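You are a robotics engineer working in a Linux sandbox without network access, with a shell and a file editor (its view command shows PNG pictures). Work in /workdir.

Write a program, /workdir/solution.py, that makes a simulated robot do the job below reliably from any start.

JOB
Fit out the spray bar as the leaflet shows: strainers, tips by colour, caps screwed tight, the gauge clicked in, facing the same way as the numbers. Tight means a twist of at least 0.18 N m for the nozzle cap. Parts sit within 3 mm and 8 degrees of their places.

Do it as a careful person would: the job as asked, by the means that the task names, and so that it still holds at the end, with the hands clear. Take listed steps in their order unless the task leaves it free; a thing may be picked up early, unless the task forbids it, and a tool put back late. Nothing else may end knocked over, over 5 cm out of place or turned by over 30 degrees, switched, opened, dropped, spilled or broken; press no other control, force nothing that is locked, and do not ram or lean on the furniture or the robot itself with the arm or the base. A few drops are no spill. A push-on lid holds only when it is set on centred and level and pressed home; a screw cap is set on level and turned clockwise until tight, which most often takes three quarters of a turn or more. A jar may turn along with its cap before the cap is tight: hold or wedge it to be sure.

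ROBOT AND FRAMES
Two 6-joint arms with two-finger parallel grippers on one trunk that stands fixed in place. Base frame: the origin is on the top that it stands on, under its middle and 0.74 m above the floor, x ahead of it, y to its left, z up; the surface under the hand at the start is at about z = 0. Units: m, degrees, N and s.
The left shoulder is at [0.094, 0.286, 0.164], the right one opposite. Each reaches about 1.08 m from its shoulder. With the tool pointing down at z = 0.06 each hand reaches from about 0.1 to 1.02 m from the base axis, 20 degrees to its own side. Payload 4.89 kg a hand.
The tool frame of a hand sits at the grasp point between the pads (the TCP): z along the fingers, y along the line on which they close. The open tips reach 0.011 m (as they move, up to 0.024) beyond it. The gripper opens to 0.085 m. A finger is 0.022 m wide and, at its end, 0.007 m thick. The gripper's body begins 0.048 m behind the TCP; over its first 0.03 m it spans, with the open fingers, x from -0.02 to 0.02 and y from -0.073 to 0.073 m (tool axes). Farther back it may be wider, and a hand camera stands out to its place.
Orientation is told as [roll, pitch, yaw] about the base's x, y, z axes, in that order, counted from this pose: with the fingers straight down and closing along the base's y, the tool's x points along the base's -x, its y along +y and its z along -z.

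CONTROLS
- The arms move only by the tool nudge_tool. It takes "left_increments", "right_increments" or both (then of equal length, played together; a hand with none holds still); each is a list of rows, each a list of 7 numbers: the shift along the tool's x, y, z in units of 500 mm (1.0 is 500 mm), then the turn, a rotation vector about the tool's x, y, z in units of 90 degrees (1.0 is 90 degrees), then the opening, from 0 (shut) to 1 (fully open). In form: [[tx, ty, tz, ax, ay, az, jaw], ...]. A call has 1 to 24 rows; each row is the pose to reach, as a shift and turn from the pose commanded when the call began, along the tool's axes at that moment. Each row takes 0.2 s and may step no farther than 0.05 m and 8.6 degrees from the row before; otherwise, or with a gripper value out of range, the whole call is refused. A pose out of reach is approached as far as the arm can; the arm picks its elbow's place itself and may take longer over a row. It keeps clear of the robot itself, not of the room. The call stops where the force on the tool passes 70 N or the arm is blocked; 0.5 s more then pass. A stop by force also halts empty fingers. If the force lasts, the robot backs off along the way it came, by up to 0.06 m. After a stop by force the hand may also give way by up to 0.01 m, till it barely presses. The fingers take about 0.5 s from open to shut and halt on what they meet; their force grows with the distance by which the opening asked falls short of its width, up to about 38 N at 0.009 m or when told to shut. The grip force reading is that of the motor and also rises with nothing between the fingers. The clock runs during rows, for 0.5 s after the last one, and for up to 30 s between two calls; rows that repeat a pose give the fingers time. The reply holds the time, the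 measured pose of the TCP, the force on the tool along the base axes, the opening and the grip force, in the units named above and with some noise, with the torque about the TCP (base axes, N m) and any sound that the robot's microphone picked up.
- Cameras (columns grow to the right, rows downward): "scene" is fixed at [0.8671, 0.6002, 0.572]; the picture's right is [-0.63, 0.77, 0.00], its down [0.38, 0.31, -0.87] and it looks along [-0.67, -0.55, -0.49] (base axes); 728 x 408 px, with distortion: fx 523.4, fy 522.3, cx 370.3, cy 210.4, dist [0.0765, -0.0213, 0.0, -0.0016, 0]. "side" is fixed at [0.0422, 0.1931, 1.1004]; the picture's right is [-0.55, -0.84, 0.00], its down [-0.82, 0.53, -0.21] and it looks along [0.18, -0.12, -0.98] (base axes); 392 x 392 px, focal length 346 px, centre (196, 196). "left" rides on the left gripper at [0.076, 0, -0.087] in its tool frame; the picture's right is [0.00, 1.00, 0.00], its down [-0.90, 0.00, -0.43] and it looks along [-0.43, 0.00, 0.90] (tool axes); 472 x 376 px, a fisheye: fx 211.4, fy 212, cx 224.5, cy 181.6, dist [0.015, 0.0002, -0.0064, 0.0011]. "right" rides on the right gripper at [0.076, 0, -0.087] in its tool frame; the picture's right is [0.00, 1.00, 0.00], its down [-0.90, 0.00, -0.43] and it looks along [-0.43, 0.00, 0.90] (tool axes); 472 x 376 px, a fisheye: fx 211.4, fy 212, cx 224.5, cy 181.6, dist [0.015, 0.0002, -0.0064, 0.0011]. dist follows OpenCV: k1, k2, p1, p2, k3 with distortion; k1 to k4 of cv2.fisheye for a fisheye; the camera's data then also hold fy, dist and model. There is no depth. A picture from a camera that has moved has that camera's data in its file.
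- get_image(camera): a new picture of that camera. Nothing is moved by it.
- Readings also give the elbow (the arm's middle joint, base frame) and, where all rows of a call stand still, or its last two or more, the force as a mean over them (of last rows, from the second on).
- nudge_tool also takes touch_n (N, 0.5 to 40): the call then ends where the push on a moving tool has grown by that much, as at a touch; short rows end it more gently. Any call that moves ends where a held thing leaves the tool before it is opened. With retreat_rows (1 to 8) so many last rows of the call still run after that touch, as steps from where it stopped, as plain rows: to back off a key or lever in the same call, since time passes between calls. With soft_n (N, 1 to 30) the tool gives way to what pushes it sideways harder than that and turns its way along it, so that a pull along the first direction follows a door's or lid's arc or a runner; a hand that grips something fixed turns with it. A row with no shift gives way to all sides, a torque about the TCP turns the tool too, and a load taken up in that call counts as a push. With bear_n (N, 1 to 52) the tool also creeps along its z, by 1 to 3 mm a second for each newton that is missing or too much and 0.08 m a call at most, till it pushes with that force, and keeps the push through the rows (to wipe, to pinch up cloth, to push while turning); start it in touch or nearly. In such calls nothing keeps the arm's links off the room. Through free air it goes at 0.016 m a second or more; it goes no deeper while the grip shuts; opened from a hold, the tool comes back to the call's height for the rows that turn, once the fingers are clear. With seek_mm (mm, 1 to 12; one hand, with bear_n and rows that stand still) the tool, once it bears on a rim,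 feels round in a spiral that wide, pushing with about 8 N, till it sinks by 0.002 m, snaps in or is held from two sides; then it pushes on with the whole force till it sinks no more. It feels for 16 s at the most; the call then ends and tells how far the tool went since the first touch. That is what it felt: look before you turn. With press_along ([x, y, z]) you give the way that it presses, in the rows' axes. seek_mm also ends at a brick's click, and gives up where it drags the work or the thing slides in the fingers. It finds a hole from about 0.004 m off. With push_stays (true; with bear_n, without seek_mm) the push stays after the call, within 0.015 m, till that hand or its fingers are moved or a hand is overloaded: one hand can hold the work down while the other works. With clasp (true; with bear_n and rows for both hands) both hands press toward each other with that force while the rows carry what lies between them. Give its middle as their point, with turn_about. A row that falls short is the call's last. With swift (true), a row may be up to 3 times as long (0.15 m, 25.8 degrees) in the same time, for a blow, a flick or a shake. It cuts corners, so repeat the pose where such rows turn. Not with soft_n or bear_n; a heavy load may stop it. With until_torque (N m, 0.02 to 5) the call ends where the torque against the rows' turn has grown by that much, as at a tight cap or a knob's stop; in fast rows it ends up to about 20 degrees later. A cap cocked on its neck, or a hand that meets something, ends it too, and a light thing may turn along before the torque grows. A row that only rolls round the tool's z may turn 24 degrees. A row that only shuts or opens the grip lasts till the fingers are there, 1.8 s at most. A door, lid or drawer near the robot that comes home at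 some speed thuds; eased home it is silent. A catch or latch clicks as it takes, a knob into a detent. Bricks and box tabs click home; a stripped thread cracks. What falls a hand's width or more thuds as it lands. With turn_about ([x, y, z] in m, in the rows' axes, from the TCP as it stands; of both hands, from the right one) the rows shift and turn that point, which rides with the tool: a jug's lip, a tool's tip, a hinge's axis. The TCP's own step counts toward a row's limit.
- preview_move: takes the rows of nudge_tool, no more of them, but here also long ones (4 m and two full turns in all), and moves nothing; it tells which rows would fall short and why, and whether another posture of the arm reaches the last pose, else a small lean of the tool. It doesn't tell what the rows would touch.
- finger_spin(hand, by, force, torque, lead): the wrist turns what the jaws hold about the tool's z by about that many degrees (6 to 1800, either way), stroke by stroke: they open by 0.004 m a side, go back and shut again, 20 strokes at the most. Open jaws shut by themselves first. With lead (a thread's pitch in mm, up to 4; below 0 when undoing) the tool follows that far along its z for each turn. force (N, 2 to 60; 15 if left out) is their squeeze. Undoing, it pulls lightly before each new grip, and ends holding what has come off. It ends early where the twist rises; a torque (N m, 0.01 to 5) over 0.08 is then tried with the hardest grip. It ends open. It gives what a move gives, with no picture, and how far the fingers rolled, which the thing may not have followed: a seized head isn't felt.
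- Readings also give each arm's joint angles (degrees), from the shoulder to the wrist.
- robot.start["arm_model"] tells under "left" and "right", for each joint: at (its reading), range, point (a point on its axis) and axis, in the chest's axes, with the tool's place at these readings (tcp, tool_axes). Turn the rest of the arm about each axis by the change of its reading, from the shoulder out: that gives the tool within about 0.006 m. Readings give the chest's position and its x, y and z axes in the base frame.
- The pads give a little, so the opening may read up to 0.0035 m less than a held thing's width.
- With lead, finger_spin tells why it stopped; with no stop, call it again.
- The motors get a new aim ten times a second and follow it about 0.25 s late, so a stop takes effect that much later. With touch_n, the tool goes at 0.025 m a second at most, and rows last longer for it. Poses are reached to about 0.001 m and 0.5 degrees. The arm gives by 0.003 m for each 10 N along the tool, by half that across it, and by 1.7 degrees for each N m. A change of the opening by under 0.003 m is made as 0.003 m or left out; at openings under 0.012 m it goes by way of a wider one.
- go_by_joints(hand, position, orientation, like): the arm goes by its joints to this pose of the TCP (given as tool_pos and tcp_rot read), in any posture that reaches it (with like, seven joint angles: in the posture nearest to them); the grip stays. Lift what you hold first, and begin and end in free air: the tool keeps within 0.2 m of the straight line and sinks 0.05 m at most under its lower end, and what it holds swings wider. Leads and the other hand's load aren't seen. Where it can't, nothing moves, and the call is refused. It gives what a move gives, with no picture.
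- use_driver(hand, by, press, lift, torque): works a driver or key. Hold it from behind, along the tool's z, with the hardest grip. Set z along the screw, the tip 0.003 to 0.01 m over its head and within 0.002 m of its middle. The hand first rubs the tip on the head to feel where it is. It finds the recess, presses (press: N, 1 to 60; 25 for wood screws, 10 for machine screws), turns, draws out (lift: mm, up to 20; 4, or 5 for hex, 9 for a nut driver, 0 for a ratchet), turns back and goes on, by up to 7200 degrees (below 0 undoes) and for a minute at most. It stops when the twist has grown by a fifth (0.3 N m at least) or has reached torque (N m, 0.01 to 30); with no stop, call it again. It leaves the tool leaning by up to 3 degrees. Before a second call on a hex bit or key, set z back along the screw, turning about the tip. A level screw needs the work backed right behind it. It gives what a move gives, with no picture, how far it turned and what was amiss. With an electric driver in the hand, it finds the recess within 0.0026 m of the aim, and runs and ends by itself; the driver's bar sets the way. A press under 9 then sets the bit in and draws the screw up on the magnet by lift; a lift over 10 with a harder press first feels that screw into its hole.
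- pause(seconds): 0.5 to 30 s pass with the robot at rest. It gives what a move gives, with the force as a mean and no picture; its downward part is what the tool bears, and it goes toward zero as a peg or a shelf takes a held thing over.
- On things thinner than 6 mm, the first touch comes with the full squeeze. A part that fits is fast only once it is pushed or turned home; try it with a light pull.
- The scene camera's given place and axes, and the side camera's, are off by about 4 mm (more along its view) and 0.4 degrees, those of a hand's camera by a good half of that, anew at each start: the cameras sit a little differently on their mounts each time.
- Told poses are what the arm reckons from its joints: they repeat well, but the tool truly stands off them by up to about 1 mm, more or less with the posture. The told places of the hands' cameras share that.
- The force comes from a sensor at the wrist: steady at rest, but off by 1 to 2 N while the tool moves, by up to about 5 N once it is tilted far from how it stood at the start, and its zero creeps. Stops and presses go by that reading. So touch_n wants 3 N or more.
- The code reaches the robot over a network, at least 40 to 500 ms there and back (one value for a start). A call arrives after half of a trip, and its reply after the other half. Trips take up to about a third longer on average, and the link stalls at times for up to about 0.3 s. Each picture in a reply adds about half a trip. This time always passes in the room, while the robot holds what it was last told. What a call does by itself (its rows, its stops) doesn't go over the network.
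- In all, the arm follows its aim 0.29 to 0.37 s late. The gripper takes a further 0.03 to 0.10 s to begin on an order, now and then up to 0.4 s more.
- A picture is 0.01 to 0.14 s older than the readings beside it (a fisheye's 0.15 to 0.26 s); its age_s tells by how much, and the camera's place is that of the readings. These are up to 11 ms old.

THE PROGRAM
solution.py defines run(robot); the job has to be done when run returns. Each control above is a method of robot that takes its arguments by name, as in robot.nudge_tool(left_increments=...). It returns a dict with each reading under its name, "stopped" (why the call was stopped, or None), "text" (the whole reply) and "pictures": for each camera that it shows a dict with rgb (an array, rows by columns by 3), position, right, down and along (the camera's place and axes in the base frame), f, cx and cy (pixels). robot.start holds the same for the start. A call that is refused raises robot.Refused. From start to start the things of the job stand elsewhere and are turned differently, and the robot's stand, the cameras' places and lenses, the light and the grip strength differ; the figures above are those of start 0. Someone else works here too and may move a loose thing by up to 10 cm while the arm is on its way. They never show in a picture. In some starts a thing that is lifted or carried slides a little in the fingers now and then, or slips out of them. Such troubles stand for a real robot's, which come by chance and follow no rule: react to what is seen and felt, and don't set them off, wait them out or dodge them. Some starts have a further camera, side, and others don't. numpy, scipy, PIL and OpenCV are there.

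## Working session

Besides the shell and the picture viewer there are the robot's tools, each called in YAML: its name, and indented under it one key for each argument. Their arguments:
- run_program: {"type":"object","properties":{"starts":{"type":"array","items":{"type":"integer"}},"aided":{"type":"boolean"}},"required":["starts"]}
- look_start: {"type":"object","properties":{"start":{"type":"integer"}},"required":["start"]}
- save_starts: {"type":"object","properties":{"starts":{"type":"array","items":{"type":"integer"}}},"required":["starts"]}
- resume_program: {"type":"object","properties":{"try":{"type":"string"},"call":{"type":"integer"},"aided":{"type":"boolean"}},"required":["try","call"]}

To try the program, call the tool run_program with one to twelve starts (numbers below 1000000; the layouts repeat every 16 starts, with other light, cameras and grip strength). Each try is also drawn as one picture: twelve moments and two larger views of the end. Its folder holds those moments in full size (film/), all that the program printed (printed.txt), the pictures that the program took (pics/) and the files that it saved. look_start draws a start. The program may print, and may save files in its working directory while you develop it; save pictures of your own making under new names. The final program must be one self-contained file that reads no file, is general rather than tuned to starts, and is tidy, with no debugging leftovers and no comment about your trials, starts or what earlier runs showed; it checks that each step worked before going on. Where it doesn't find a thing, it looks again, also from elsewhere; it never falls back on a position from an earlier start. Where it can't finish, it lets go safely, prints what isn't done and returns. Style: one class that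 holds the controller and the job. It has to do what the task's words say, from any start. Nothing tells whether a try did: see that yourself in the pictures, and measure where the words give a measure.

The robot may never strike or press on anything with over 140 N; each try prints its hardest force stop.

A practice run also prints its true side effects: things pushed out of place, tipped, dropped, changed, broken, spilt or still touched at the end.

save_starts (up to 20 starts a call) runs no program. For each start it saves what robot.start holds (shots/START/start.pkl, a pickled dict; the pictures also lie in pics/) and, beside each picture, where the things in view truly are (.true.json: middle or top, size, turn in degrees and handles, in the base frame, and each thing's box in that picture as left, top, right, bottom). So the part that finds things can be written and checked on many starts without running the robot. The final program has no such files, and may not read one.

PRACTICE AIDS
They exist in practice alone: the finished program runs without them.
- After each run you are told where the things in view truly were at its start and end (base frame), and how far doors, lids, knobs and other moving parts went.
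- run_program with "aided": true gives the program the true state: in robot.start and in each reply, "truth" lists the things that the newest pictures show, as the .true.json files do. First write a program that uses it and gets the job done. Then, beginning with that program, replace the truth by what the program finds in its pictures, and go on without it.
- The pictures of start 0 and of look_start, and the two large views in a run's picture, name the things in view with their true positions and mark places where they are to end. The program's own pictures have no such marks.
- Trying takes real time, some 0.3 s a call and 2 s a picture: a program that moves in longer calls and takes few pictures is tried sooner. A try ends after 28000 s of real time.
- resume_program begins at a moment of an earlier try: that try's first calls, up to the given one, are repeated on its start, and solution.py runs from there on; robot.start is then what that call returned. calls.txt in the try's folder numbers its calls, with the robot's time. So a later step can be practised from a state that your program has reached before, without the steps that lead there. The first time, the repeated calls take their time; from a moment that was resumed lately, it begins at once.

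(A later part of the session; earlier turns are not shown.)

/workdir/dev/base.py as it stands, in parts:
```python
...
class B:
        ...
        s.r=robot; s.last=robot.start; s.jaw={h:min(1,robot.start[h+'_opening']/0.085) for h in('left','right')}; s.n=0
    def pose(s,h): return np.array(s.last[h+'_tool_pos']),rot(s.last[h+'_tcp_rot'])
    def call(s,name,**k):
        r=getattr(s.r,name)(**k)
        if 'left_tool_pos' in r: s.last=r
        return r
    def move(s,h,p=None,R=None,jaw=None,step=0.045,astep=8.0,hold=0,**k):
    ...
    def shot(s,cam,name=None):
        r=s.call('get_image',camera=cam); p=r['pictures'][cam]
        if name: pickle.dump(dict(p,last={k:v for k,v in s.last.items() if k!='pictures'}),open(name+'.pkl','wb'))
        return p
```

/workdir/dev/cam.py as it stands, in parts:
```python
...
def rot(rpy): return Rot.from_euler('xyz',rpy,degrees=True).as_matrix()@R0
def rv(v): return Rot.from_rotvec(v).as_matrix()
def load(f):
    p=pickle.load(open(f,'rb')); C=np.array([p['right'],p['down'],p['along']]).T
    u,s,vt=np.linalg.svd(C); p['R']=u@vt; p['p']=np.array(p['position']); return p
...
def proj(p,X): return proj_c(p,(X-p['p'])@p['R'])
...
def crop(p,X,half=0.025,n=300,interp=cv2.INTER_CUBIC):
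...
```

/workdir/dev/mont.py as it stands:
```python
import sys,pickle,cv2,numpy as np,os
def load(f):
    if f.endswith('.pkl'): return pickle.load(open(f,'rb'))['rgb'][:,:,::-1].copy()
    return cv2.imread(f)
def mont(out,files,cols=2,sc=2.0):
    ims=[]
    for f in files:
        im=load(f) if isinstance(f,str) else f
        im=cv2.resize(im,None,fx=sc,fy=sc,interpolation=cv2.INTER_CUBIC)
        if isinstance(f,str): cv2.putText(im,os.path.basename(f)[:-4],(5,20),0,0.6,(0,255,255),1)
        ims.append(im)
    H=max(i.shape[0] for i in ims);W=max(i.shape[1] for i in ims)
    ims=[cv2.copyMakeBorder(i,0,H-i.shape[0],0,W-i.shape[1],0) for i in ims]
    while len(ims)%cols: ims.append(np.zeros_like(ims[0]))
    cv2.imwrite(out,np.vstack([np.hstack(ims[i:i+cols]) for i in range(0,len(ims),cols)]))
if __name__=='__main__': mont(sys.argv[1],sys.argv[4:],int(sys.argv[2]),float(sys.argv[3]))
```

View /workdir/v/a.png

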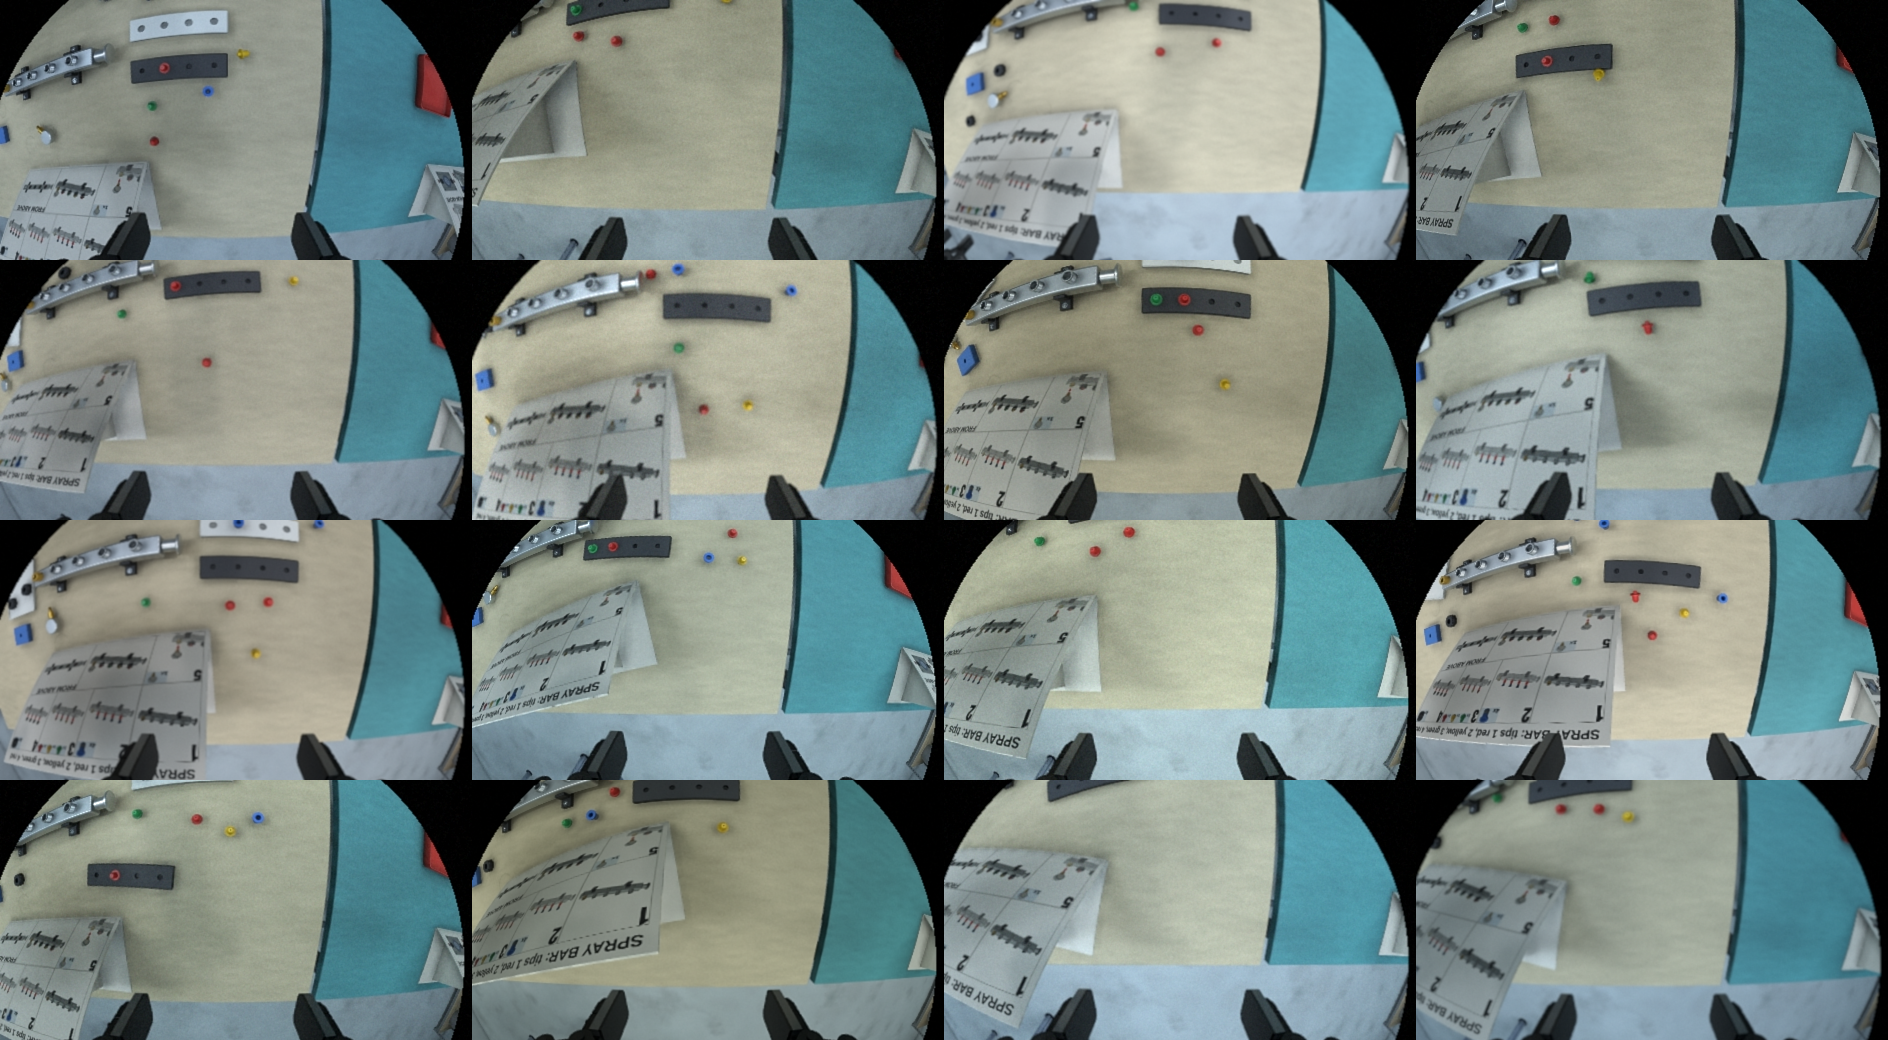

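```bash
cd /workdir; cat > dev/fit0.py <<'E'
import sys; sys.path.insert(0,'/workdir/dev')
from cam import *
from scipy.optimize import least_squares
import glob
A=np.linspace(0,2*np.pi,48,endpoint=False); CIRC=np.stack([np.cos(A),np.sin(A),0*A],1)
def frame(a):
    a=a/np.linalg.norm(a); x=np.cross([0,1.,0],a); 
    if np.linalg.norm(x)<.3: x=np.cross([1.,0,0],a)
    x/=np.linalg.norm(x); return np.array([x,np.cross(a,x),a]).T
def edge_pts(img,uv,nrm,L=2.0,sign=None):
    s=np.arange(-L-1,L+1.01,0.25); P=(uv[:,None]+s[None,:,None]*nrm[:,None]).astype(np.float32)
    v=cv2.remap(img,P[...,0],P[...,1],cv2.INTER_CUBIC)
    if v.ndim==2: v=v[...,None]
    g=v[:,4:]-v[:,:-4]; g=np.linalg.norm(g,axis=2) if sign is None else sign*g[...,0]; s=s[2:-2]
    k=np.clip(np.argmax(g,1),2,len(s)-3); i=np.arange(len(k))
    a,b,c=g[i,k-2],g[i,k],g[i,k+2]; o=np.clip(0.5*(a-c)/(a-2*b+c-1e-9),-1,1)*0.5
    return uv+(s[k]+o)[:,None]*nrm, b
def contour(p,pieces,rims):
    """pieces: list of 3D arrays; returns (piece,i,j,t) samples on outer silhouette"""
    P=[proj(p,x).astype(np.float32) for x in pieces]; H=[cv2.convexHull(x,returnPoints=False)[:,0] for x in P]
    off=np.cumsum([0]+[len(x) for x in pieces]); out=[]
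    for k,(x,h) in enumerate(zip(P,H)):
        c=x.mean(0)
        for i,j in zip(h,np.roll(h,-1)):
            e=x[j]-x[i]; l=np.linalg.norm(e)
            if l<1e-3: continue
            n=np.array([e[1],-e[0]])/l; n*=np.sign(n@(x[i]-c)); m=max(1,int(l/1.5))
            for t in (np.arange(m)+.5)/m:
                q=x[i]+t*e+n*0.3
                if all(cv2.pointPolygonTest(P[a][H[a]],(float(q[0]),float(q[1])),True)<-0.8 for a in range(len(P)) if a!=k): out.append((off[k]+i,off[k]+j,t,*n))
    return np.array(out)
def lathe(prof,c,a):
    F=frame(np.array(a,float)); return [np.vstack([(CIRC*r+[0,0,z])@F.T+c for r,z in pc]) for pc in prof]
E
cat > dev/ba0.py <<'E'
from fit0 import *
np.set_printoptions(precision=3,suppress=True,linewidth=200)
D='/workdir/runs/004_start0/'
M=np.array([[0,-.9022,-.4313],[1,0,0],[0,-.4313,.9022]]); u,s,vt=np.linalg.svd(M); M=u@vt
def setpose(p,mode,e,h='left'):
    if mode=='cam': R,t=p['R0'],p['p0']
    elif mode=='tcp': T=rot(p['last'][h+'_tcp_rot']); R=T@M; t=np.array(p['last'][h+'_tool_pos'])+T@[.076,0,-.088]
    elif mode=='mix': R=p['R0']; t=np.array(p['last'][h+'_tool_pos'])+R@M.T@[.076,0,-.088]
    T=R@M.T
    p['R']=T@rv(np.radians(e[3:6]))@M; p['p']=t+T@e[:3]*1e-3
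def strainer(d): return [[(d[0],12-d[1]),(d[0],12)],[(d[2],-12),(d[2],12-d[1])]]
def tip(d): return [[(d[0],-12),(d[0],-12+d[1])],[(d[2],-12+d[1]),(d[2],-12+d[1]+d[3])],[(d[4],-12+d[1]+d[3]),(d[5],d[6]),(d[7],d[8])]]
objs={'str':([396,356,12.],None),'grn':([420,239,12.],None),'lie':([321,422,9.],[108,90])}
views=[]
for n in objs:
    for f in sorted(glob.glob(D+n+'_*.pkl')):
        p=load(f); p['R0']=p['R'];p['p0']=p['p'];p['n']=n;p['file']=f[len(D):-4]
        im=p['rgb'].astype(np.float32)
        p['feat']={'str':im[...,2]-im[...,0],'grn':im[...,1]-im[...,0],'lie':im[...,0]-im[...,2]}[n]
        if np.linalg.norm(p['p']-np.array(objs[n][0])/1e3)<0.26: views.append(p)
def unpack(x):
    return x[:6],{'str':x[6:9],'grn':x[9:12],'lie':x[12:15]},x[15:17],x[17:20],x[20:29]
def model(x,n):
    e,c,ang,ds,dt=unpack(x)
    a=[0,0,1.]
    if n=='lie': t,y=np.radians(ang); a=[np.sin(t)*np.cos(y),np.sin(t)*np.sin(y),np.cos(t)]
    return [q/1e3 for q in lathe(strainer(ds) if n=='str' else tip(dt),c[n],a)]
for mode in ('cam','tcp','mix'):
    x=np.r_[np.zeros(6),396,356,12,420,239,12,321,422,9,108,80,10.5,3,6.5,4.2,6,10.5,3,6.3,6.3,8,4.5,12.]; x0=x.copy()
    for it,L in enumerate((6,5,4,3,2,1.5,1.5)):
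        obs=[]
        for p in views:
            setpose(p,mode,x[:6]); m=model(x,p['n']); c=contour(p,m,[]); V=np.vstack(m); i,j=c[:,0].astype(int),c[:,1].astype(int)
            if p['n']=='str':
                k=i<96; c,i,j=c[k],i[k],j[k]
            uv=proj(p,V[i]+(V[j]-V[i])*c[:,2:3]); q,g=edge_pts(p['feat'],uv,c[:,3:],L,-1); k=g>0.3*np.median(g)
            obs.append((i[k],j[k],c[k,2:3],c[k,3:],q[k]))
        def res(x,split=False):
            m={n:np.vstack(model(x,n)) for n in objs}; r=[]
            for p,(i,j,t,n,q) in zip(views,obs):
                setpose(p,mode,x[:6]); V=m[p['n']]; r.append(((proj(p,V[i]+(V[j]-V[i])*t)-q)*n).sum(1))
            if split: return r
            return np.concatenate(r+[(x-x0)[17:]*(30 if it<3 else .3),(x-x0)[:3]*.1])
        x=least_squares(res,x,loss='soft_l1',f_scale=.3,max_nfev=8).x
    r=res(x,True); print(mode,'rms',np.sqrt(np.mean(np.concatenate(r)**2)),'med',np.median(np.abs(np.concatenate(r)))); print(unpack(x))
    sh=np.array([np.linalg.lstsq(o[3],q,rcond=None)[0] for o,q in zip(obs,r)]); print('shift rms px',np.sqrt((sh**2).mean(0)))
    if mode=='cam': print([(p['file'],np.round(s,2).tolist()) for p,s in zip(views,sh)])
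E
cd dev; time python3 ba0.py
```

```text
cam rms 0.36065288185897776 med 0.19504900436960226
(array([-1.809,  2.24 ,  2.025, -0.211, -0.113, -0.118]), {'str': array([395.817, 356.829,  12.566]), 'grn': array([419.485, 239.715,  14.193]), 'lie': array([321.327, 423.478,   9.483])}, array([108.631, 101.82 ]), array([10.231,  0.792,  6.5  ]), array([ 3.431,  5.792, 10.072,  2.538,  6.624,  5.849,  7.898,  3.777, 11.354]))
shift rms px [0.155 0.17 ]
[('str_-140_a', [0.06, 0.14]), ('str_-140_b', [-0.34, -0.03]), ('str_-140_d', [-0.06, -0.04]), ('str_-60_a', [-0.05, 0.22]), ('str_-60_b', [0.11, 0.04]), ('str_-60_d', [-0.17, 0.16]), ('str_0_a', [-0.1, 0.0]), ('str_0_b', [0.09, 0.12]), ('str_0_c', [0.45, 0.12]), ('str_0_d', [-0.15, -0.04]), ('str_150_a', [-0.27, -0.46]), ('str_150_b', [0.03, -0.01]), ('str_150_d', [0.04, 0.19]), ('str_60_a', [0.07, -0.07]), ('str_60_b', [-0.11, -0.1]), ('str_60_d', [0.19, -0.01]), ('str_90_a', [-0.03, 0.03]), ('str_90_b', [0.1, -0.15]), ('str_90_c', [0.14, -0.13]), ('str_90_d', [-0.11, -0.03]), ('grn_-80_a', [-0.11, -0.1]), ('grn_-80_b', [-0.22, -0.14]), ('grn_-80_d', [0.04, 0.14]), ('grn_0_a', [-0.02, 0.47]), ('grn_0_b', [0.06, 0.16]), ('grn_0_c', [0.04, -0.28]), ('grn_0_d', [-0.01, 0.29]), ('grn_90_a', [0.0, -0.04]), ('grn_90_b', [0.18, -0.15]), ('grn_90_d', [-0.03, 0.12]), ('lie_-70_a', [0.09, 0.0]), ('lie_-70_b', [0.26, 0.07]), ('lie_-70_d', [0.15, -0.13]), ('lie_0_a', [-0.04, -0.2]), ('lie_0_b', [0.17, 0.02]), ('lie_0_d', [-0.26, -0.42]), ('lie_150_a', [0.04, 0.04]), ('lie_150_b', [-0.28, 0.04]), ('lie_150_c', [-0.1, 0.26]), ('lie_150_d', [0.16, -0.08]), ('lie_90_a', [-0.18, 0.06]), ('lie_90_b', [0.08, 0.07]), ('lie_90_d', [-0.11, 0.01])]
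tcp rms 0.36469975518367886 med 0.19592614511822953
(array([-2.17 ,  2.346,  3.084, -0.199, -0.047,  0.004]), {'str': array([395.832, 355.959,  11.846]), 'grn': array([419.659, 238.854,  13.328]), 'lie': array([321.368, 422.684,   8.792])}, array([108.716, 101.712]), array([10.21 ,  1.108,  6.5  ]), array([ 3.477,  5.773, 10.053,  2.54 ,  6.6  ,  5.862,  7.857,  3.792, 11.287]))
shift rms px [0.153 0.154]
mix rms 0.36029855323339416 med 0.20167022798633233
(array([-2.052,  2.296,  3.148, -0.197, -0.115, -0.026]), {'str': array([395.876, 355.956,  11.838]), 'grn': array([419.709, 238.835,  13.295]), 'lie': array([321.442, 422.678,   8.768])}, array([108.795, 101.709]), array([10.217,  1.017,  6.5  ]), array([ 3.476,  5.785, 10.053,  2.52 ,  6.601,  5.872,  7.845,  3.796, 11.311]))
shift rms px [0.145 0.152]
real	0m9.723s
user	0m15.916s
sys	0m0.136s
```

```bash
cd /workdir/dev; cat > ba1.py <<'E'
from fit0 import *
from mont import mont
np.set_printoptions(precision=3,suppress=True,linewidth=200)
D='/workdir/runs/004_start0/'
M=np.array([[0,-.9022,-.4313],[1,0,0],[0,-.4313,.9022]]); u,s,vt=np.linalg.svd(M); M=u@vt
def setpose(p,mode,e,h='right'):
    if mode=='cam': R,t=p['R0'],p['p0']
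    elif mode=='mix': R=p['R0']; t=np.array(p['last'][h+'_tool_pos'])+R@M.T@[.076,0,-.088]
    T=R@M.T
    p['R']=T@rv(np.radians(e[3:6]))@M; p['p']=t+T@e[:3]*1e-3
views=[]
for f in sorted(glob.glob(D+'neckR_*.pkl')):
    p=load(f); p['R0']=p['R'];p['p0']=p['p'];p['file']=f[len(D):-4]; im=p['rgb'].astype(np.float32); p['im']=im;p['g']=im.mean(2).copy(); views.append(p)
if __name__=='__main__':
  for mode in ('cam','mix'):
    x=np.r_[np.zeros(6),300,-170,82,10,4.8, 300,-110,82,10.,7.5,300,-40,82]; x0=x.copy()
    def circles(x): return [(x[6:9],x[9],'im',None),(x[6:9],x[10],'g',1),(x[11:14],x[14],'g',-1),(x[11:14],x[15],'g',1)]
    # init from manual triangulation of blobs
    for it,L in enumerate((8,6,5,4,3,2,1.5,1.5)):
        obs=[]
        for p in views:
            setpose(p,mode,x[:6])
            for ci,(c,r,f,sg) in enumerate(circles(x)[:2]):
                uv=proj(p,(c+CIRC*r)/1e3); t=np.roll(uv,-1,0)-np.roll(uv,1,0); n=np.stack([t[:,1],-t[:,0]],1); n/=np.linalg.norm(n,axis=1)[:,None]; n*=np.sign((n*(uv-uv.mean(0))).sum())
                q,g=edge_pts(p[f],uv,n,min(L,3) if ci==0 else L,sg); k=g>0.5*np.median(g); obs.append((p,ci,k,n[k],q[k]))
        def res(x,split=False):
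            for p in views: setpose(p,mode,x[:6])
            C=circles(x); r=[((proj(p,(C[ci][0]+CIRC[k]*C[ci][1])/1e3)-q)*n).sum(1)*(1 if ci or it>3 else .01) for p,ci,k,n,q in obs]
            if split: return r
            return np.concatenate(r+[(x-x0)[9:]*(30 if it<4 else .3),(x-x0)[:3]*.1,(x-x0)[3:6]*1])
        x=least_squares(res,x,loss='cauchy',f_scale=.5,max_nfev=10).x
    r=res(x,True); print(mode,x[:11],np.median(np.abs(np.concatenate(r))))
  ims=[]
  for p in views[:4]+views[-3:]:
    for c in ([.3,-.17,.082],[.3,-.11,.082]):
        im,f=crop(p,c,0.025,300)
        for r in x[9:11]:
            for q in f((x[6:9]+CIRC*r)/1e3): cv2.circle(im,tuple(np.round(q).astype(int)),1,(0,0,255),-1)
        ims.append(im)
  mont('../v/a.png',ims,6,1)
E
python3 ba1.py
```

```text
cam [  -0.929   -1.071    4.168   -0.047    0.06     0.07   299.854 -171.874   73.739   10.9      5.419] 0.27220756708222255
mix [  -1.      -1.171    4.074   -0.089    0.008    0.16   300.239 -172.101   73.997   10.916    5.445] 0.2820466835130217
```

View /workdir/v/a.png

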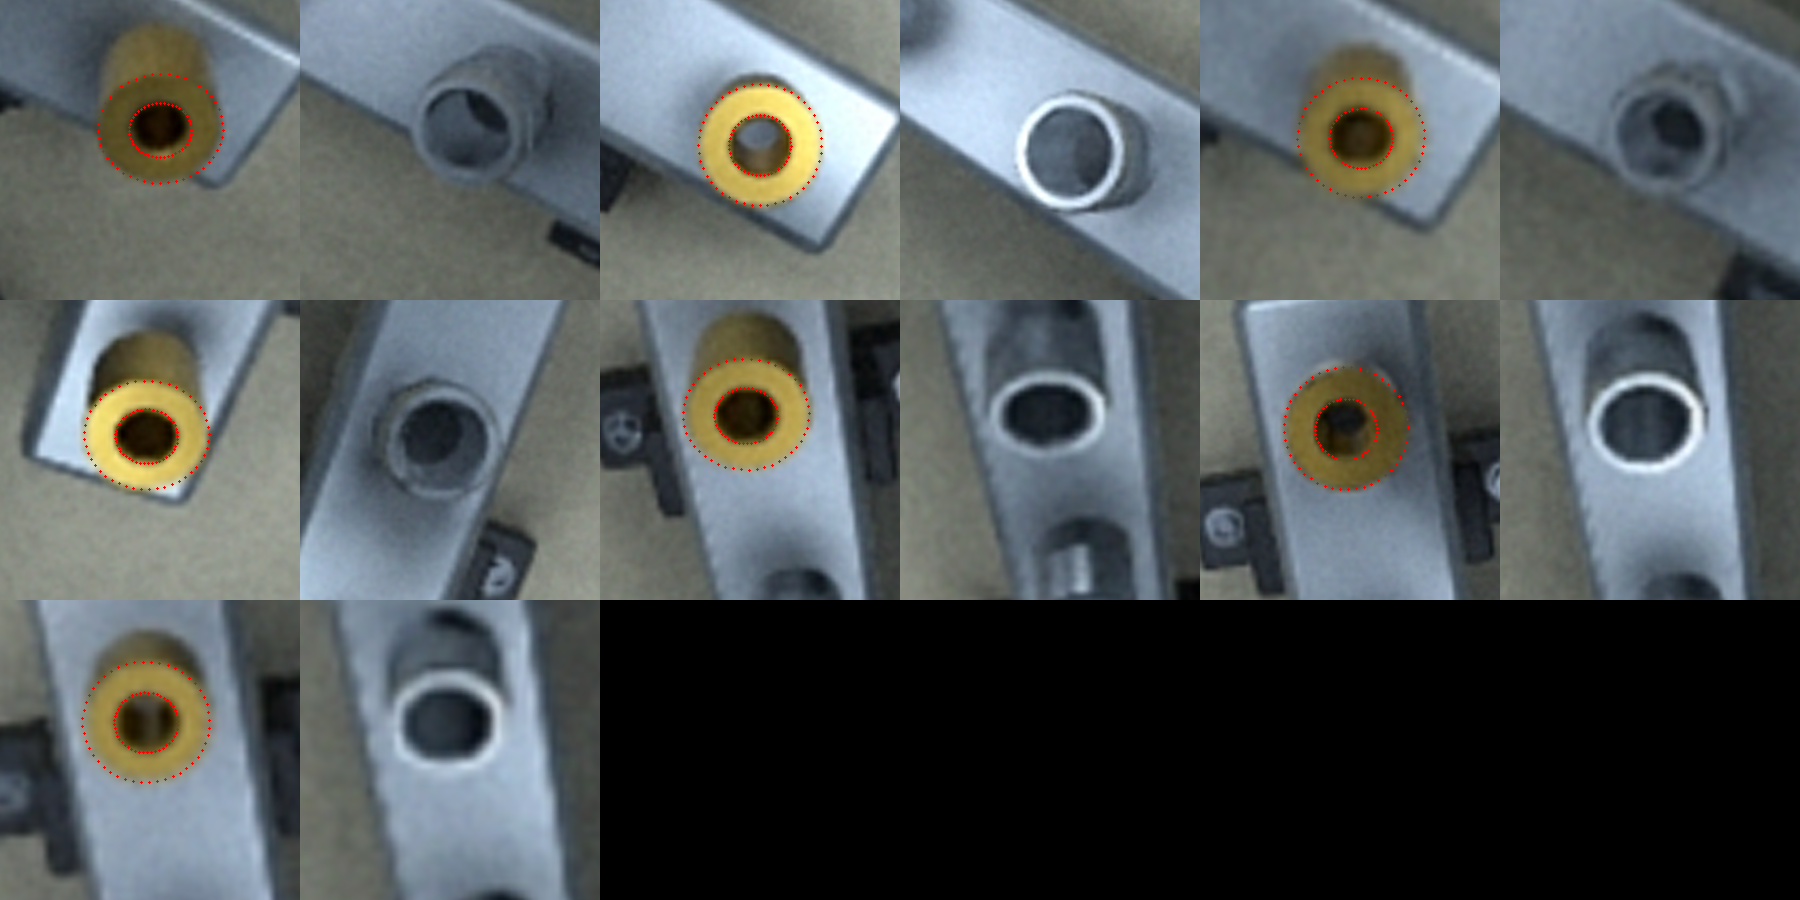

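```bash
cd /workdir/dev; cat > ba2.py <<'E'
from ba1 import *
from scipy.optimize import minimize
from scipy.ndimage import map_coordinates
for n in ('bar0','bar1','bar2'):
    p=load(f'/workdir/runs/002_start0/{n}.pkl'); p['R0']=p['R'];p['p0']=p['p'];p['file']=n; p['g']=p['rgb'].astype(np.float32).mean(2); views.append(p)
e=np.array([-.93,-1.07,4.17,-.05,.06,.07])
for p in views: setpose(p,'cam',e); p['l']=np.log(p['g']+10)
def samp(p,X): uv=proj(p,X); return map_coordinates(p['l'],[uv[...,1],uv[...,0]],order=1,mode='nearest')
def score(c,r,vs):
    s=0
    for p in vs:
        a,b,d=[samp(p,(c+CIRC*(r+k))/1e3) for k in(-1.8,0,1.8)]
        s+=np.mean(np.tanh(4*(b-a))+np.tanh(4*(b-d)))
    return s/len(vs)
for y in (-112,-48,16,80):
    vs=[p for p in views if np.linalg.norm(p['p']-[.3,y/1e3,.07])<0.27 and proj(p,np.array([.3,y/1e3,.07]))[1]<250]
    best=max((score(np.array([300,yy,z]),9,vs),yy,z) for yy in np.arange(y-10,y+10) for z in np.arange(66,80))
    r=minimize(lambda x:-score(x[:3],x[3],vs),[300,best[1],best[2],9],method='Powell'); print(len(vs),r.x,r.fun)
    rr=np.arange(5,13,.5); print(np.array([np.mean([samp(p,(r.x[:3]+CIRC*q)/1e3).mean() for p in vs]) for q in rr]).round(2))
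p=views[-3]
g=np.stack(np.meshgrid(np.arange(-.23,.2,.0003),np.arange(.24,.36,.0003)),-1)[...,::-1]
ims=[]
for z in (0.055,0.0):
    uv=proj(p,np.concatenate([g,np.full(g.shape[:2]+(1,),z)],-1)).astype(np.float32); im=cv2.remap(p['rgb'][:,:,::-1].copy(),uv[...,0],uv[...,1],cv2.INTER_CUBIC)
    for y in range(-220,200,20): cv2.putText(im,f'|{y}',(int((y+230)/.3)-2,15),0,.4,(0,255,255))
    for x in range(260,360,20): cv2.putText(im,f'_{x}',(0,int((x-240)/.3)),0,.4,(0,255,255))
    ims.append(im)
for h in 'LR':
    row=[]
    for j in (1,0.6,0.3):
        q=load(D+f'{h}jaw{j}.pkl'); print(h,j,q['last']['left_opening' if h=='L' else 'right_opening']); 
        row.append(cv2.resize(np.clip(q['rgb'][196:300,110:340,::-1]**.6*11,0,255).astype(np.uint8),(478,216),interpolation=cv2.INTER_CUBIC))
    ims.append(np.hstack(row))
cv2.imwrite('../v/a.png',np.vstack(ims))
E
python3 ba2.py
```

```text
15 [ 299.893 -109.832   73.861    9.115] -1.370552
[3.97 3.97 4.   4.08 4.24 4.46 4.71 4.91 5.   4.98 4.91 4.82 4.77 4.76 4.77 4.77]
12 [299.713 -45.013  73.884   9.161] -1.1993238
[4.08 4.07 4.09 4.16 4.3  4.49 4.7  4.87 4.96 4.95 4.89 4.8  4.75 4.73 4.73 4.74]
10 [299.811  20.086  73.275   8.72 ] -0.6248302
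[3.85 3.89 3.98 4.1  4.24 4.38 4.49 4.56 4.59 4.58 4.56 4.53 4.52 4.53 4.54 4.55]
5 [300.315  86.403  73.063   9.356] -0.5389906
[3.88 3.91 3.96 4.04 4.15 4.25 4.34 4.4  4.44 4.44 4.41 4.37 4.34 4.32 4.32 4.33]
L 1 0.0851
L 0.6 0.0513
L 0.3 0.0253
R 1 0.0851
R 0.6 0.0513
R 0.3 0.0253
```

View /workdir/v/a.png

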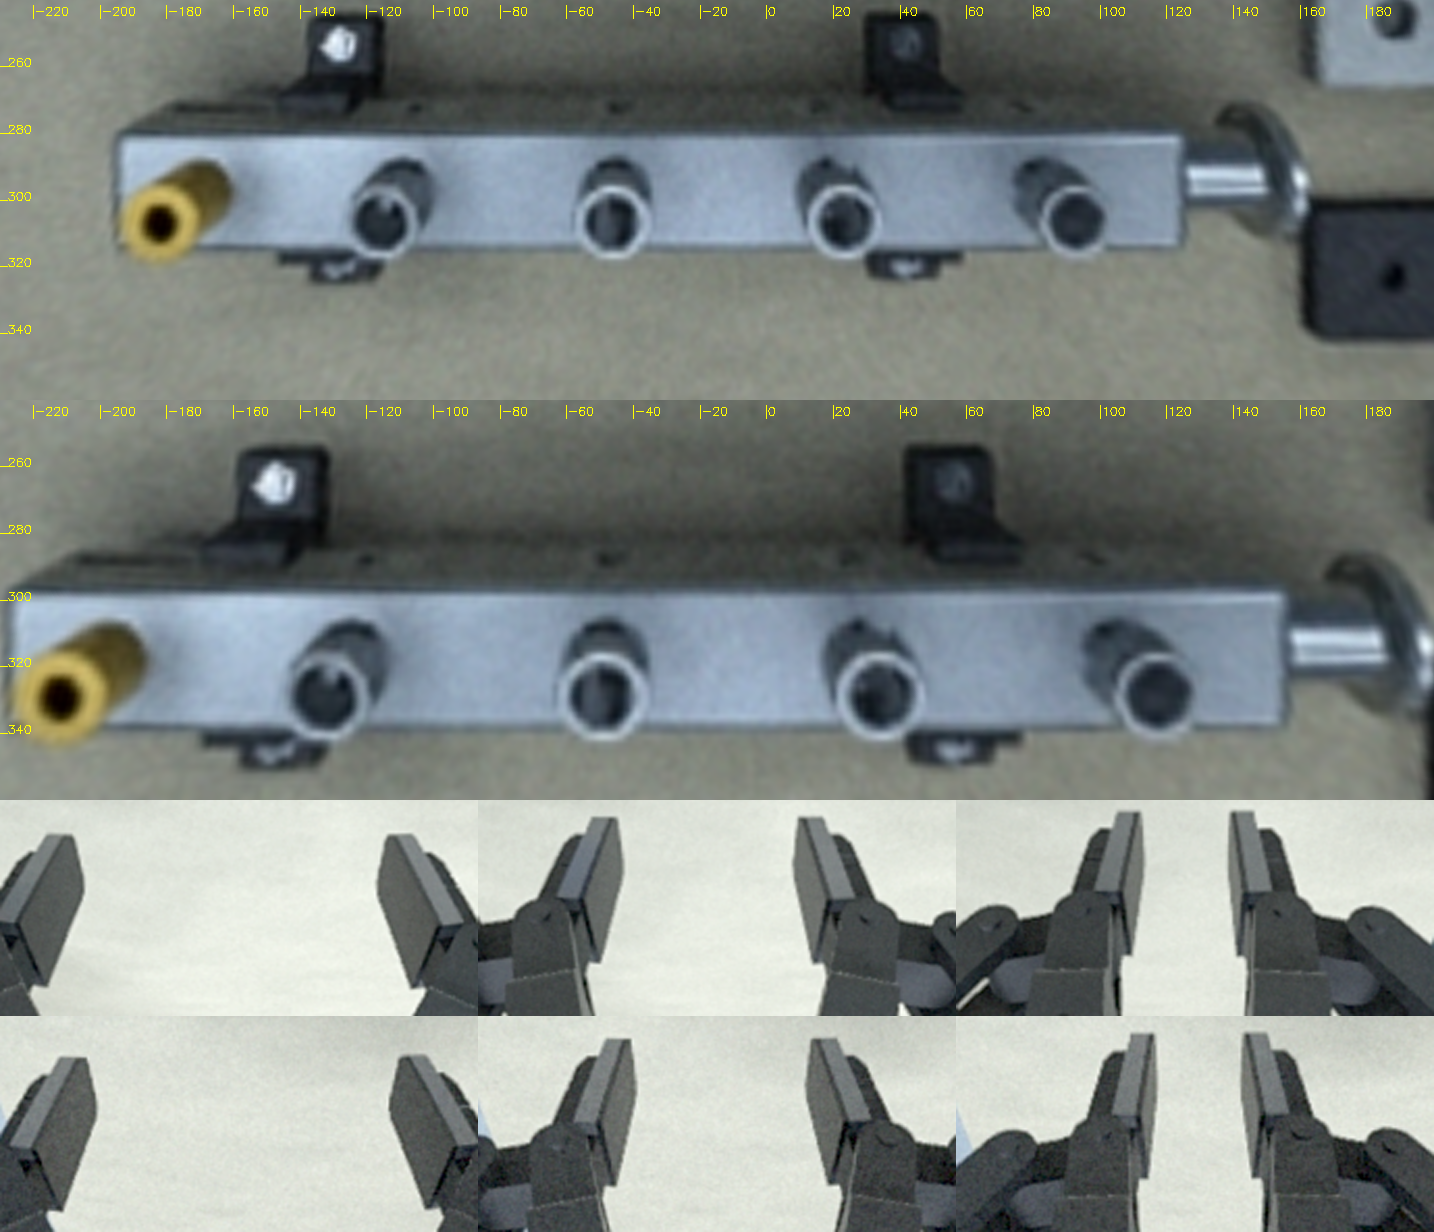

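```bash
cd /workdir; cat > dev/kin.py <<'E'
import numpy as np
from types import SimpleNamespace as Record
from scipy.spatial.transform import Rotation, Slerp
UP=np.array([0,0,1.])
def unit(v):
    v=np.asarray(v,float); return v/(np.linalg.norm(v,axis=-1,keepdims=True)+1e-12)
def read_arm(model, chest):
    point = np.array(model["point"]) + chest
    axis = np.array(model["axis"])
    side = np.sign(axis[0, 2])
    across = axis[1] * side
    flat = lambda v: np.linalg.norm(v - across * (v @ across))
    wrist = point[5] + axis[5] * ((point[6] - point[5]) @ axis[5])
    keep=[0,1,3,4,5,6]
    return Record(base=point[0], side=side, shoulder=(point[1]-point[0])@across, upper=flat(point[3]-point[1]), fore=flat(point[4]-point[3]),
                  offset=(wrist-point[0])@across, link=np.linalg.norm(wrist-point[5]), tool=np.linalg.norm(np.array(model["tcp"])+chest-wrist),
                  limits=np.array(model["range"])[keep])
def inverse(arm,p,R):
    """p (n,3), R (n,3,3) -> joint angles deg (n,6); nan where out of reach"""
    m=np.array([1,arm.side,1.])
    x,z=R[...,0]*m,R[...,2]*m
    w=(p-arm.base)*m-arm.tool*z
    with np.errstate(invalid='ignore'):
        q1=np.arctan2(w[:,1],w[:,0])-np.arcsin(arm.offset/np.hypot(w[:,0],w[:,1]))
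        ahead=np.stack([np.cos(q1),np.sin(q1),0*q1],1); across=np.cross(UP,ahead)
        link=unit(np.cross(z,across)); e=w-arm.link*link
        u,v=(e*ahead).sum(1),e[:,2]
        q3=np.arccos((u*u+v*v-arm.upper**2-arm.fore**2)/(2*arm.upper*arm.fore))
        q2=np.arctan2(u,v)-np.arctan2(arm.fore*np.sin(q3),arm.upper+arm.fore*np.cos(q3))
        q4=q2+q3+np.arctan2(link[:,2],(link*ahead).sum(1))
        q5=np.arccos((z*across).sum(1))
        q6=np.arctan2((x*np.cross(z,link)).sum(1)*-1,-(x*link).sum(1))
    return np.degrees(np.stack([q1,q2,q3,q4,q5,q6],1))
def forward(arm,q):
    q1,q2,q3,q4,q5,q6=np.radians(q).T[...,None]
    ahead=np.concatenate([np.cos(q1),np.sin(q1),0*q1],1); across=np.cross(UP,ahead)
    lean=lambda a: ahead*np.sin(a)+UP*np.cos(a)
    elbow=arm.upper*lean(q2); hub=elbow+arm.fore*lean(q2+q3); link=lean(q2+q3-q4+np.pi/2)
    z=across*np.cos(q5)+np.cross(across,link)*np.sin(q5)
    x=-link*np.cos(q6)-np.cross(z,link)*np.sin(q6)
    m=np.array([1,arm.side,1.])
    knee=hub+arm.offset*across; wrist=knee+arm.link*link
    J=[0*hub,arm.shoulder*across,elbow+arm.shoulder*across,elbow,hub,knee,wrist,wrist+arm.tool*z]
    J=np.stack(J,1)*m+arm.base; x=x*m; z=z*m
    return J[:,-1],np.stack([x,np.cross(z,x),z],-1),J
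E
python3 - <<'E'
import sys,pickle,glob; sys.path.insert(0,'dev')
from kin import *; from cam import rot
np.set_printoptions(precision=4,suppress=True,linewidth=200)
d=pickle.load(open('shots/0/start.pkl','rb'))
A={h:read_arm(d['arm_model'][h],np.array(d['chest position'])) for h in('left','right')}; print(A)
for f in ['runs/004_start0/str_90_c.pkl','runs/004_start0/neckR_-70_a.pkl','runs/002_start0/leaf2.pkl']:
    l=pickle.load(open(f,'rb'))['last']
    for h in A:
        p=np.array([l[h+'_tool_pos']]); R=rot(l[h+'_tcp_rot'])[None]; q=inverse(A[h],p,R); pp,RR,J=forward(A[h],q)
        print(h,q.round(1),l[h+'_joint angles'],np.abs(pp-p).max().round(5),np.abs(RR-R).max().round(5),J[0,2],l[h+'_elbow'])
E
```

```text
{'left': namespace(base=array([0.06  , 0.4201, 0.1639]), side=np.float64(-1.0), shoulder=np.float64(0.13795623999999998), upper=np.float64(0.42506490407410635), fore=np.float64(0.39203532996512525), offset=np.float64(0.13397657), link=np.float64(0.09994508065316952), tool=np.float64(0.24203002088842396), limits=array([[-170.,  170.],
       [ -95.,  112.],
       [   2.,  164.],
       [ -66.,  273.],
       [-170.,  170.],
       [-175.,  175.]])), 'right': namespace(base=array([ 0.06  , -0.4199,  0.1639]), side=np.float64(1.0), shoulder=np.float64(0.13796614000000001), upper=np.float64(0.42506384360825894), fore=np.float64(0.39205583713144554), offset=np.float64(0.13395722999999998), link=np.float64(0.10004933082879888), tool=np.float64(0.24205004221569698), limits=array([[-170.,  170.],
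       [ -95.,  112.],
       [   2.,  164.],
       [ -66.,  273.],
       [-170.,  170.],
       [-175.,  175.]]))}
left [[ 14.    7.2 137.5 136.8 119.3 105.8]] [13.9, 7.2, 0.0, 137.5, 136.7, 119.3, 105.8] 0.0 0.0 [0.0787 0.2733 0.5856] [0.1101, 0.3998, 0.586]
right [[-31.2 -15.8 110.3  94.5  90.1 -31.2]] [-31.2, -15.8, 0.0, 110.4, 94.5, 90.1, -31.2] 0.0 0.0 [ 0.0327 -0.242   0.573 ] [-0.035, -0.3538, 0.573]
left [[-27.9 -24.5 115.8  91.2  90.  -27.6]] [-27.9, -24.5, 0.0, 115.8, 91.2, 90.1, -27.7] 0.0 0.0 [-0.0311  0.2157  0.5508] [-0.0931, 0.331, 0.5509]
right [[ 23.3 -15.5 137.1 121.3  89.8  93.1]] [23.3, -15.5, 0.0, 137.1, 121.4, 89.8, 93.1] 0.0 0.0 [-0.0991 -0.3381  0.5734] [-0.0471, -0.4581, 0.574]
left [[-13.2 -32.  119.4  87.4  90.  -13.2]] [-13.2, -32.0, 0.0, 119.4, 87.4, 90.0, -13.2] 0.0 0.0 [-0.1276  0.2345  0.5245] [-0.158, 0.3619, 0.524]
right [[ 50.4  16.8  99.9 136.8 112.8  46.3]] [50.3, 16.8, 0.0, 99.9, 136.8, 112.7, 46.3] 0.0 0.0 [ 0.0323 -0.2371  0.5708] [0.1329, -0.3208, 0.5712]
```

```bash
cd /workdir; cat dev/base.py dev/kin.py > solution.py; cat >> solution.py <<'E'
import re
def run(robot):
    b=B(robot); d=robot.start
    A={h:read_arm(d['arm_model'][h],np.array(d['chest position'])) for h in('left','right')}
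    b.move('right',[0.33,-0.1,0.25],rot([0,0,0]))
    b.move('left',[0.33,0.2,0.3],rot([0,0,0]),jaw=0.3)
    b.move('right',[0.33,0.0,0.27],rot([0,0,90]))
    b.move('right',[0.33,0.03,0.30],Rot.from_euler('x',55,degrees=True).as_matrix()@rot([0,0,90]),hold=3); b.shot('right','g0')
    b.move('left',None,rot([0,0,90]),hold=3); b.shot('right','g1')
    b.move('left',jaw=1,hold=3); b.shot('right','g2')
    b.move('left',None,rot([0,0,-90]),hold=3); b.shot('right','g3')
    b.move('right',[0.33,-0.1,0.25],rot([0,0,0]))
    b.move('right',[0.35,-0.7,0.35],rot([0,0,0]))
    b.move('left',[0.40,0.3,0.25],rot([0,0,0]),jaw=0.45,hold=3)
    rng=np.random.default_rng(0); a=A['left']; p0,Ra=b.pose('left'); q0=inverse(a,p0[None],Ra[None])[0]; out=[]
    while len(out)<700:
        r=rng.uniform(.1,.3); an=np.radians(rng.uniform(-110,50)); p=np.array([.06+r*np.cos(an),.42+r*np.sin(an),rng.choice([rng.uniform(.02,.06),rng.uniform(.02,.2)])])
        if len(out)>600: p=np.array([rng.uniform(-.08,.15),rng.uniform(-.2,.2),rng.uniform(.02,.2)])
        t=rng.uniform(0,50); az=rng.uniform(0,2*np.pi)
        R=Rot.from_rotvec(np.radians(t)*np.array([np.cos(az),np.sin(az),0])).as_matrix()@rot([0,0,rng.uniform(-180,180)])
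        q=inverse(a,p[None],R[None])[0]
        if not np.all((q>a.limits[:,0]+2)&(q<a.limits[:,1]-2)): continue
        s=np.r_[np.linspace(.06,.6,8),np.linspace(.625,1,16)]
        Q=q0+(q-q0)*s[:,None]; P,RR,J=forward(a,Q)
        rows=[[float(x) for x in list(Ra.T@(pp-p0)/0.5)+list(Rot.from_matrix(Ra.T@R_).as_rotvec(degrees=True)/90)+[0.45]] for pp,R_ in zip(P,RR)]
        try: t=robot.preview_move(left_increments=rows)['text']
        except robot.Refused as e: t='REF '+str(e)
        out.append((Q,t))
    pickle.dump(out,open('oracle.pkl','wb'))
E
```

```text
(no output)
```

run_program:
  starts: [9]

```text
start 9: the program ran to its end; ended at 96 s after 715 calls; force stops 0; side effects: none; picture: runs/005_start9/film.png
truly, at the start (base frame, m): nozzle strainer middle [0.35, 0.4, 0.012], turned -155.0 degrees; spray tip middle [0.308, 0.202, 0.018], turned -96.0 degrees; nozzle strainer middle [0.054, 0.295, 0.012], turned 42.0 degrees; spray tip middle [0.349, 0.47, 0.012], turned -100.0 degrees; nozzle strainer middle [0.064, 0.227, 0.012], turned 104.0 degrees; spray tip middle [0.303, 0.154, 0.018], turned -96.0 degrees; nozzle strainer middle [0.223, 0.176, 0.012], turned -21.0 degrees; spray tip middle [0.288, 0.45, 0.012], turned 163.0 degrees; nozzle cap middle [0.01, -0.224, 0.01], turned 122.0 degrees; nozzle cap middle [0.301, -0.482, 0.01], turned 26.0 degrees; nozzle cap middle [0.276, -0.289, 0.018], turned -68.0 degrees; nozzle cap middle [0.367, -0.398, 0.01], turned -115.0 degrees; pressure gauge middle [0.327, -0.211, 0.011], turned 29.0 degrees; leaflet middle [0.522, 0.065, 0.133], turned -79.0 degrees; blue gauge block middle [0.375, -0.32, 0.011], turned -90.0 degrees
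truly, at the end (base frame, m): nozzle strainer middle [0.35, 0.4, 0.012], turned -155.0 degrees; spray tip middle [0.308, 0.202, 0.018], turned -96.0 degrees; nozzle strainer middle [0.054, 0.295, 0.012], turned 42.0 degrees; spray tip middle [0.349, 0.47, 0.012], turned -100.0 degrees; nozzle strainer middle [0.064, 0.227, 0.012], turned 104.0 degrees; spray tip middle [0.303, 0.154, 0.018], turned -96.0 degrees; nozzle strainer middle [0.223, 0.176, 0.012], turned -21.0 degrees; spray tip middle [0.288, 0.45, 0.012], turned 163.0 degrees; nozzle cap middle [0.01, -0.224, 0.01], turned 122.0 degrees; nozzle cap middle [0.301, -0.482, 0.01], turned 26.0 degrees; nozzle cap middle [0.276, -0.289, 0.018], turned -68.0 degrees; nozzle cap middle [0.367, -0.398, 0.01], turned -115.0 degrees; pressure gauge middle [0.327, -0.211, 0.011], turned 29.0 degrees; black tip block middle [0.311, 0.226, 0.006], turned -96.0 degrees; white strainer block middle [0.205, 0.295, 0.007], turned -90.0 degrees; leaflet middle [0.522, 0.065, 0.133], turned -79.0 degrees
```

```bash
cd /workdir; R=$(ls -d runs/* | tail -1); python3 - <<E
import sys,pickle,re,collections; sys.path.insert(0,'dev')
from cam import *
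from mont import mont
o=pickle.load(open('$R/oracle.pkl','rb'))
print(collections.Counter(re.sub(r'[-\d., ]+',' ',t.split(';')[0]) for q,t in o))
ims=[]
for n,ax in (('g0',0),('g1',1),('g2',1),('g3',1)):
    p=load('$R/'+n+'.pkl'); l=p['last']; T=rot(l['left_tcp_rot']); t=np.array(l['left_tool_pos'])
    u,v=np.meshgrid(np.arange(-.12,.12,.0005),np.arange(-.26,.04,.0005))
    uv=proj(p,t+u[...,None]*T[:,ax]+v[...,None]*T[:,2]).astype(np.float32); im=cv2.remap((p['rgb'][:,:,::-1]**.6*9).clip(0,255).astype(np.uint8),uv[...,0],uv[...,1],cv2.INTER_CUBIC)
    for y in range(-100,120,20): cv2.putText(im,f'|{y}',(int((y+120)*2)-2,590),0,.35,(0,0,255))
    for x in range(-240,40,20): cv2.putText(im,f'_{x}',(0,int((x+260)*2)),0,.35,(0,0,255)); [cv2.circle(im,((y+120)*2,(x+260)*2),1,(0,255,255)) for y in range(-100,120,20)]
    ims.append(im); print(p['p'],t)
mont('v/a.png',ims,4,1)
E
```

```text
Counter({'every row is in reach': 411, "left hand would fall short: row (row : the arm would meet the robot's body": 243, 'left hand would fall short: row (row : joint at its end ( is at the shoulder)': 42, 'left hand would fall short: row (row : the arm would meet the other arm': 4})
[ 0.3297 -0.0847  0.2895] [0.3304 0.2    0.2997]
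[ 0.3297 -0.0847  0.2896] [0.3304 0.1999 0.2998]
[ 0.3297 -0.0847  0.2896] [0.3304 0.1999 0.2998]
[ 0.3297 -0.0847  0.2896] [0.3303 0.1997 0.2998]
```

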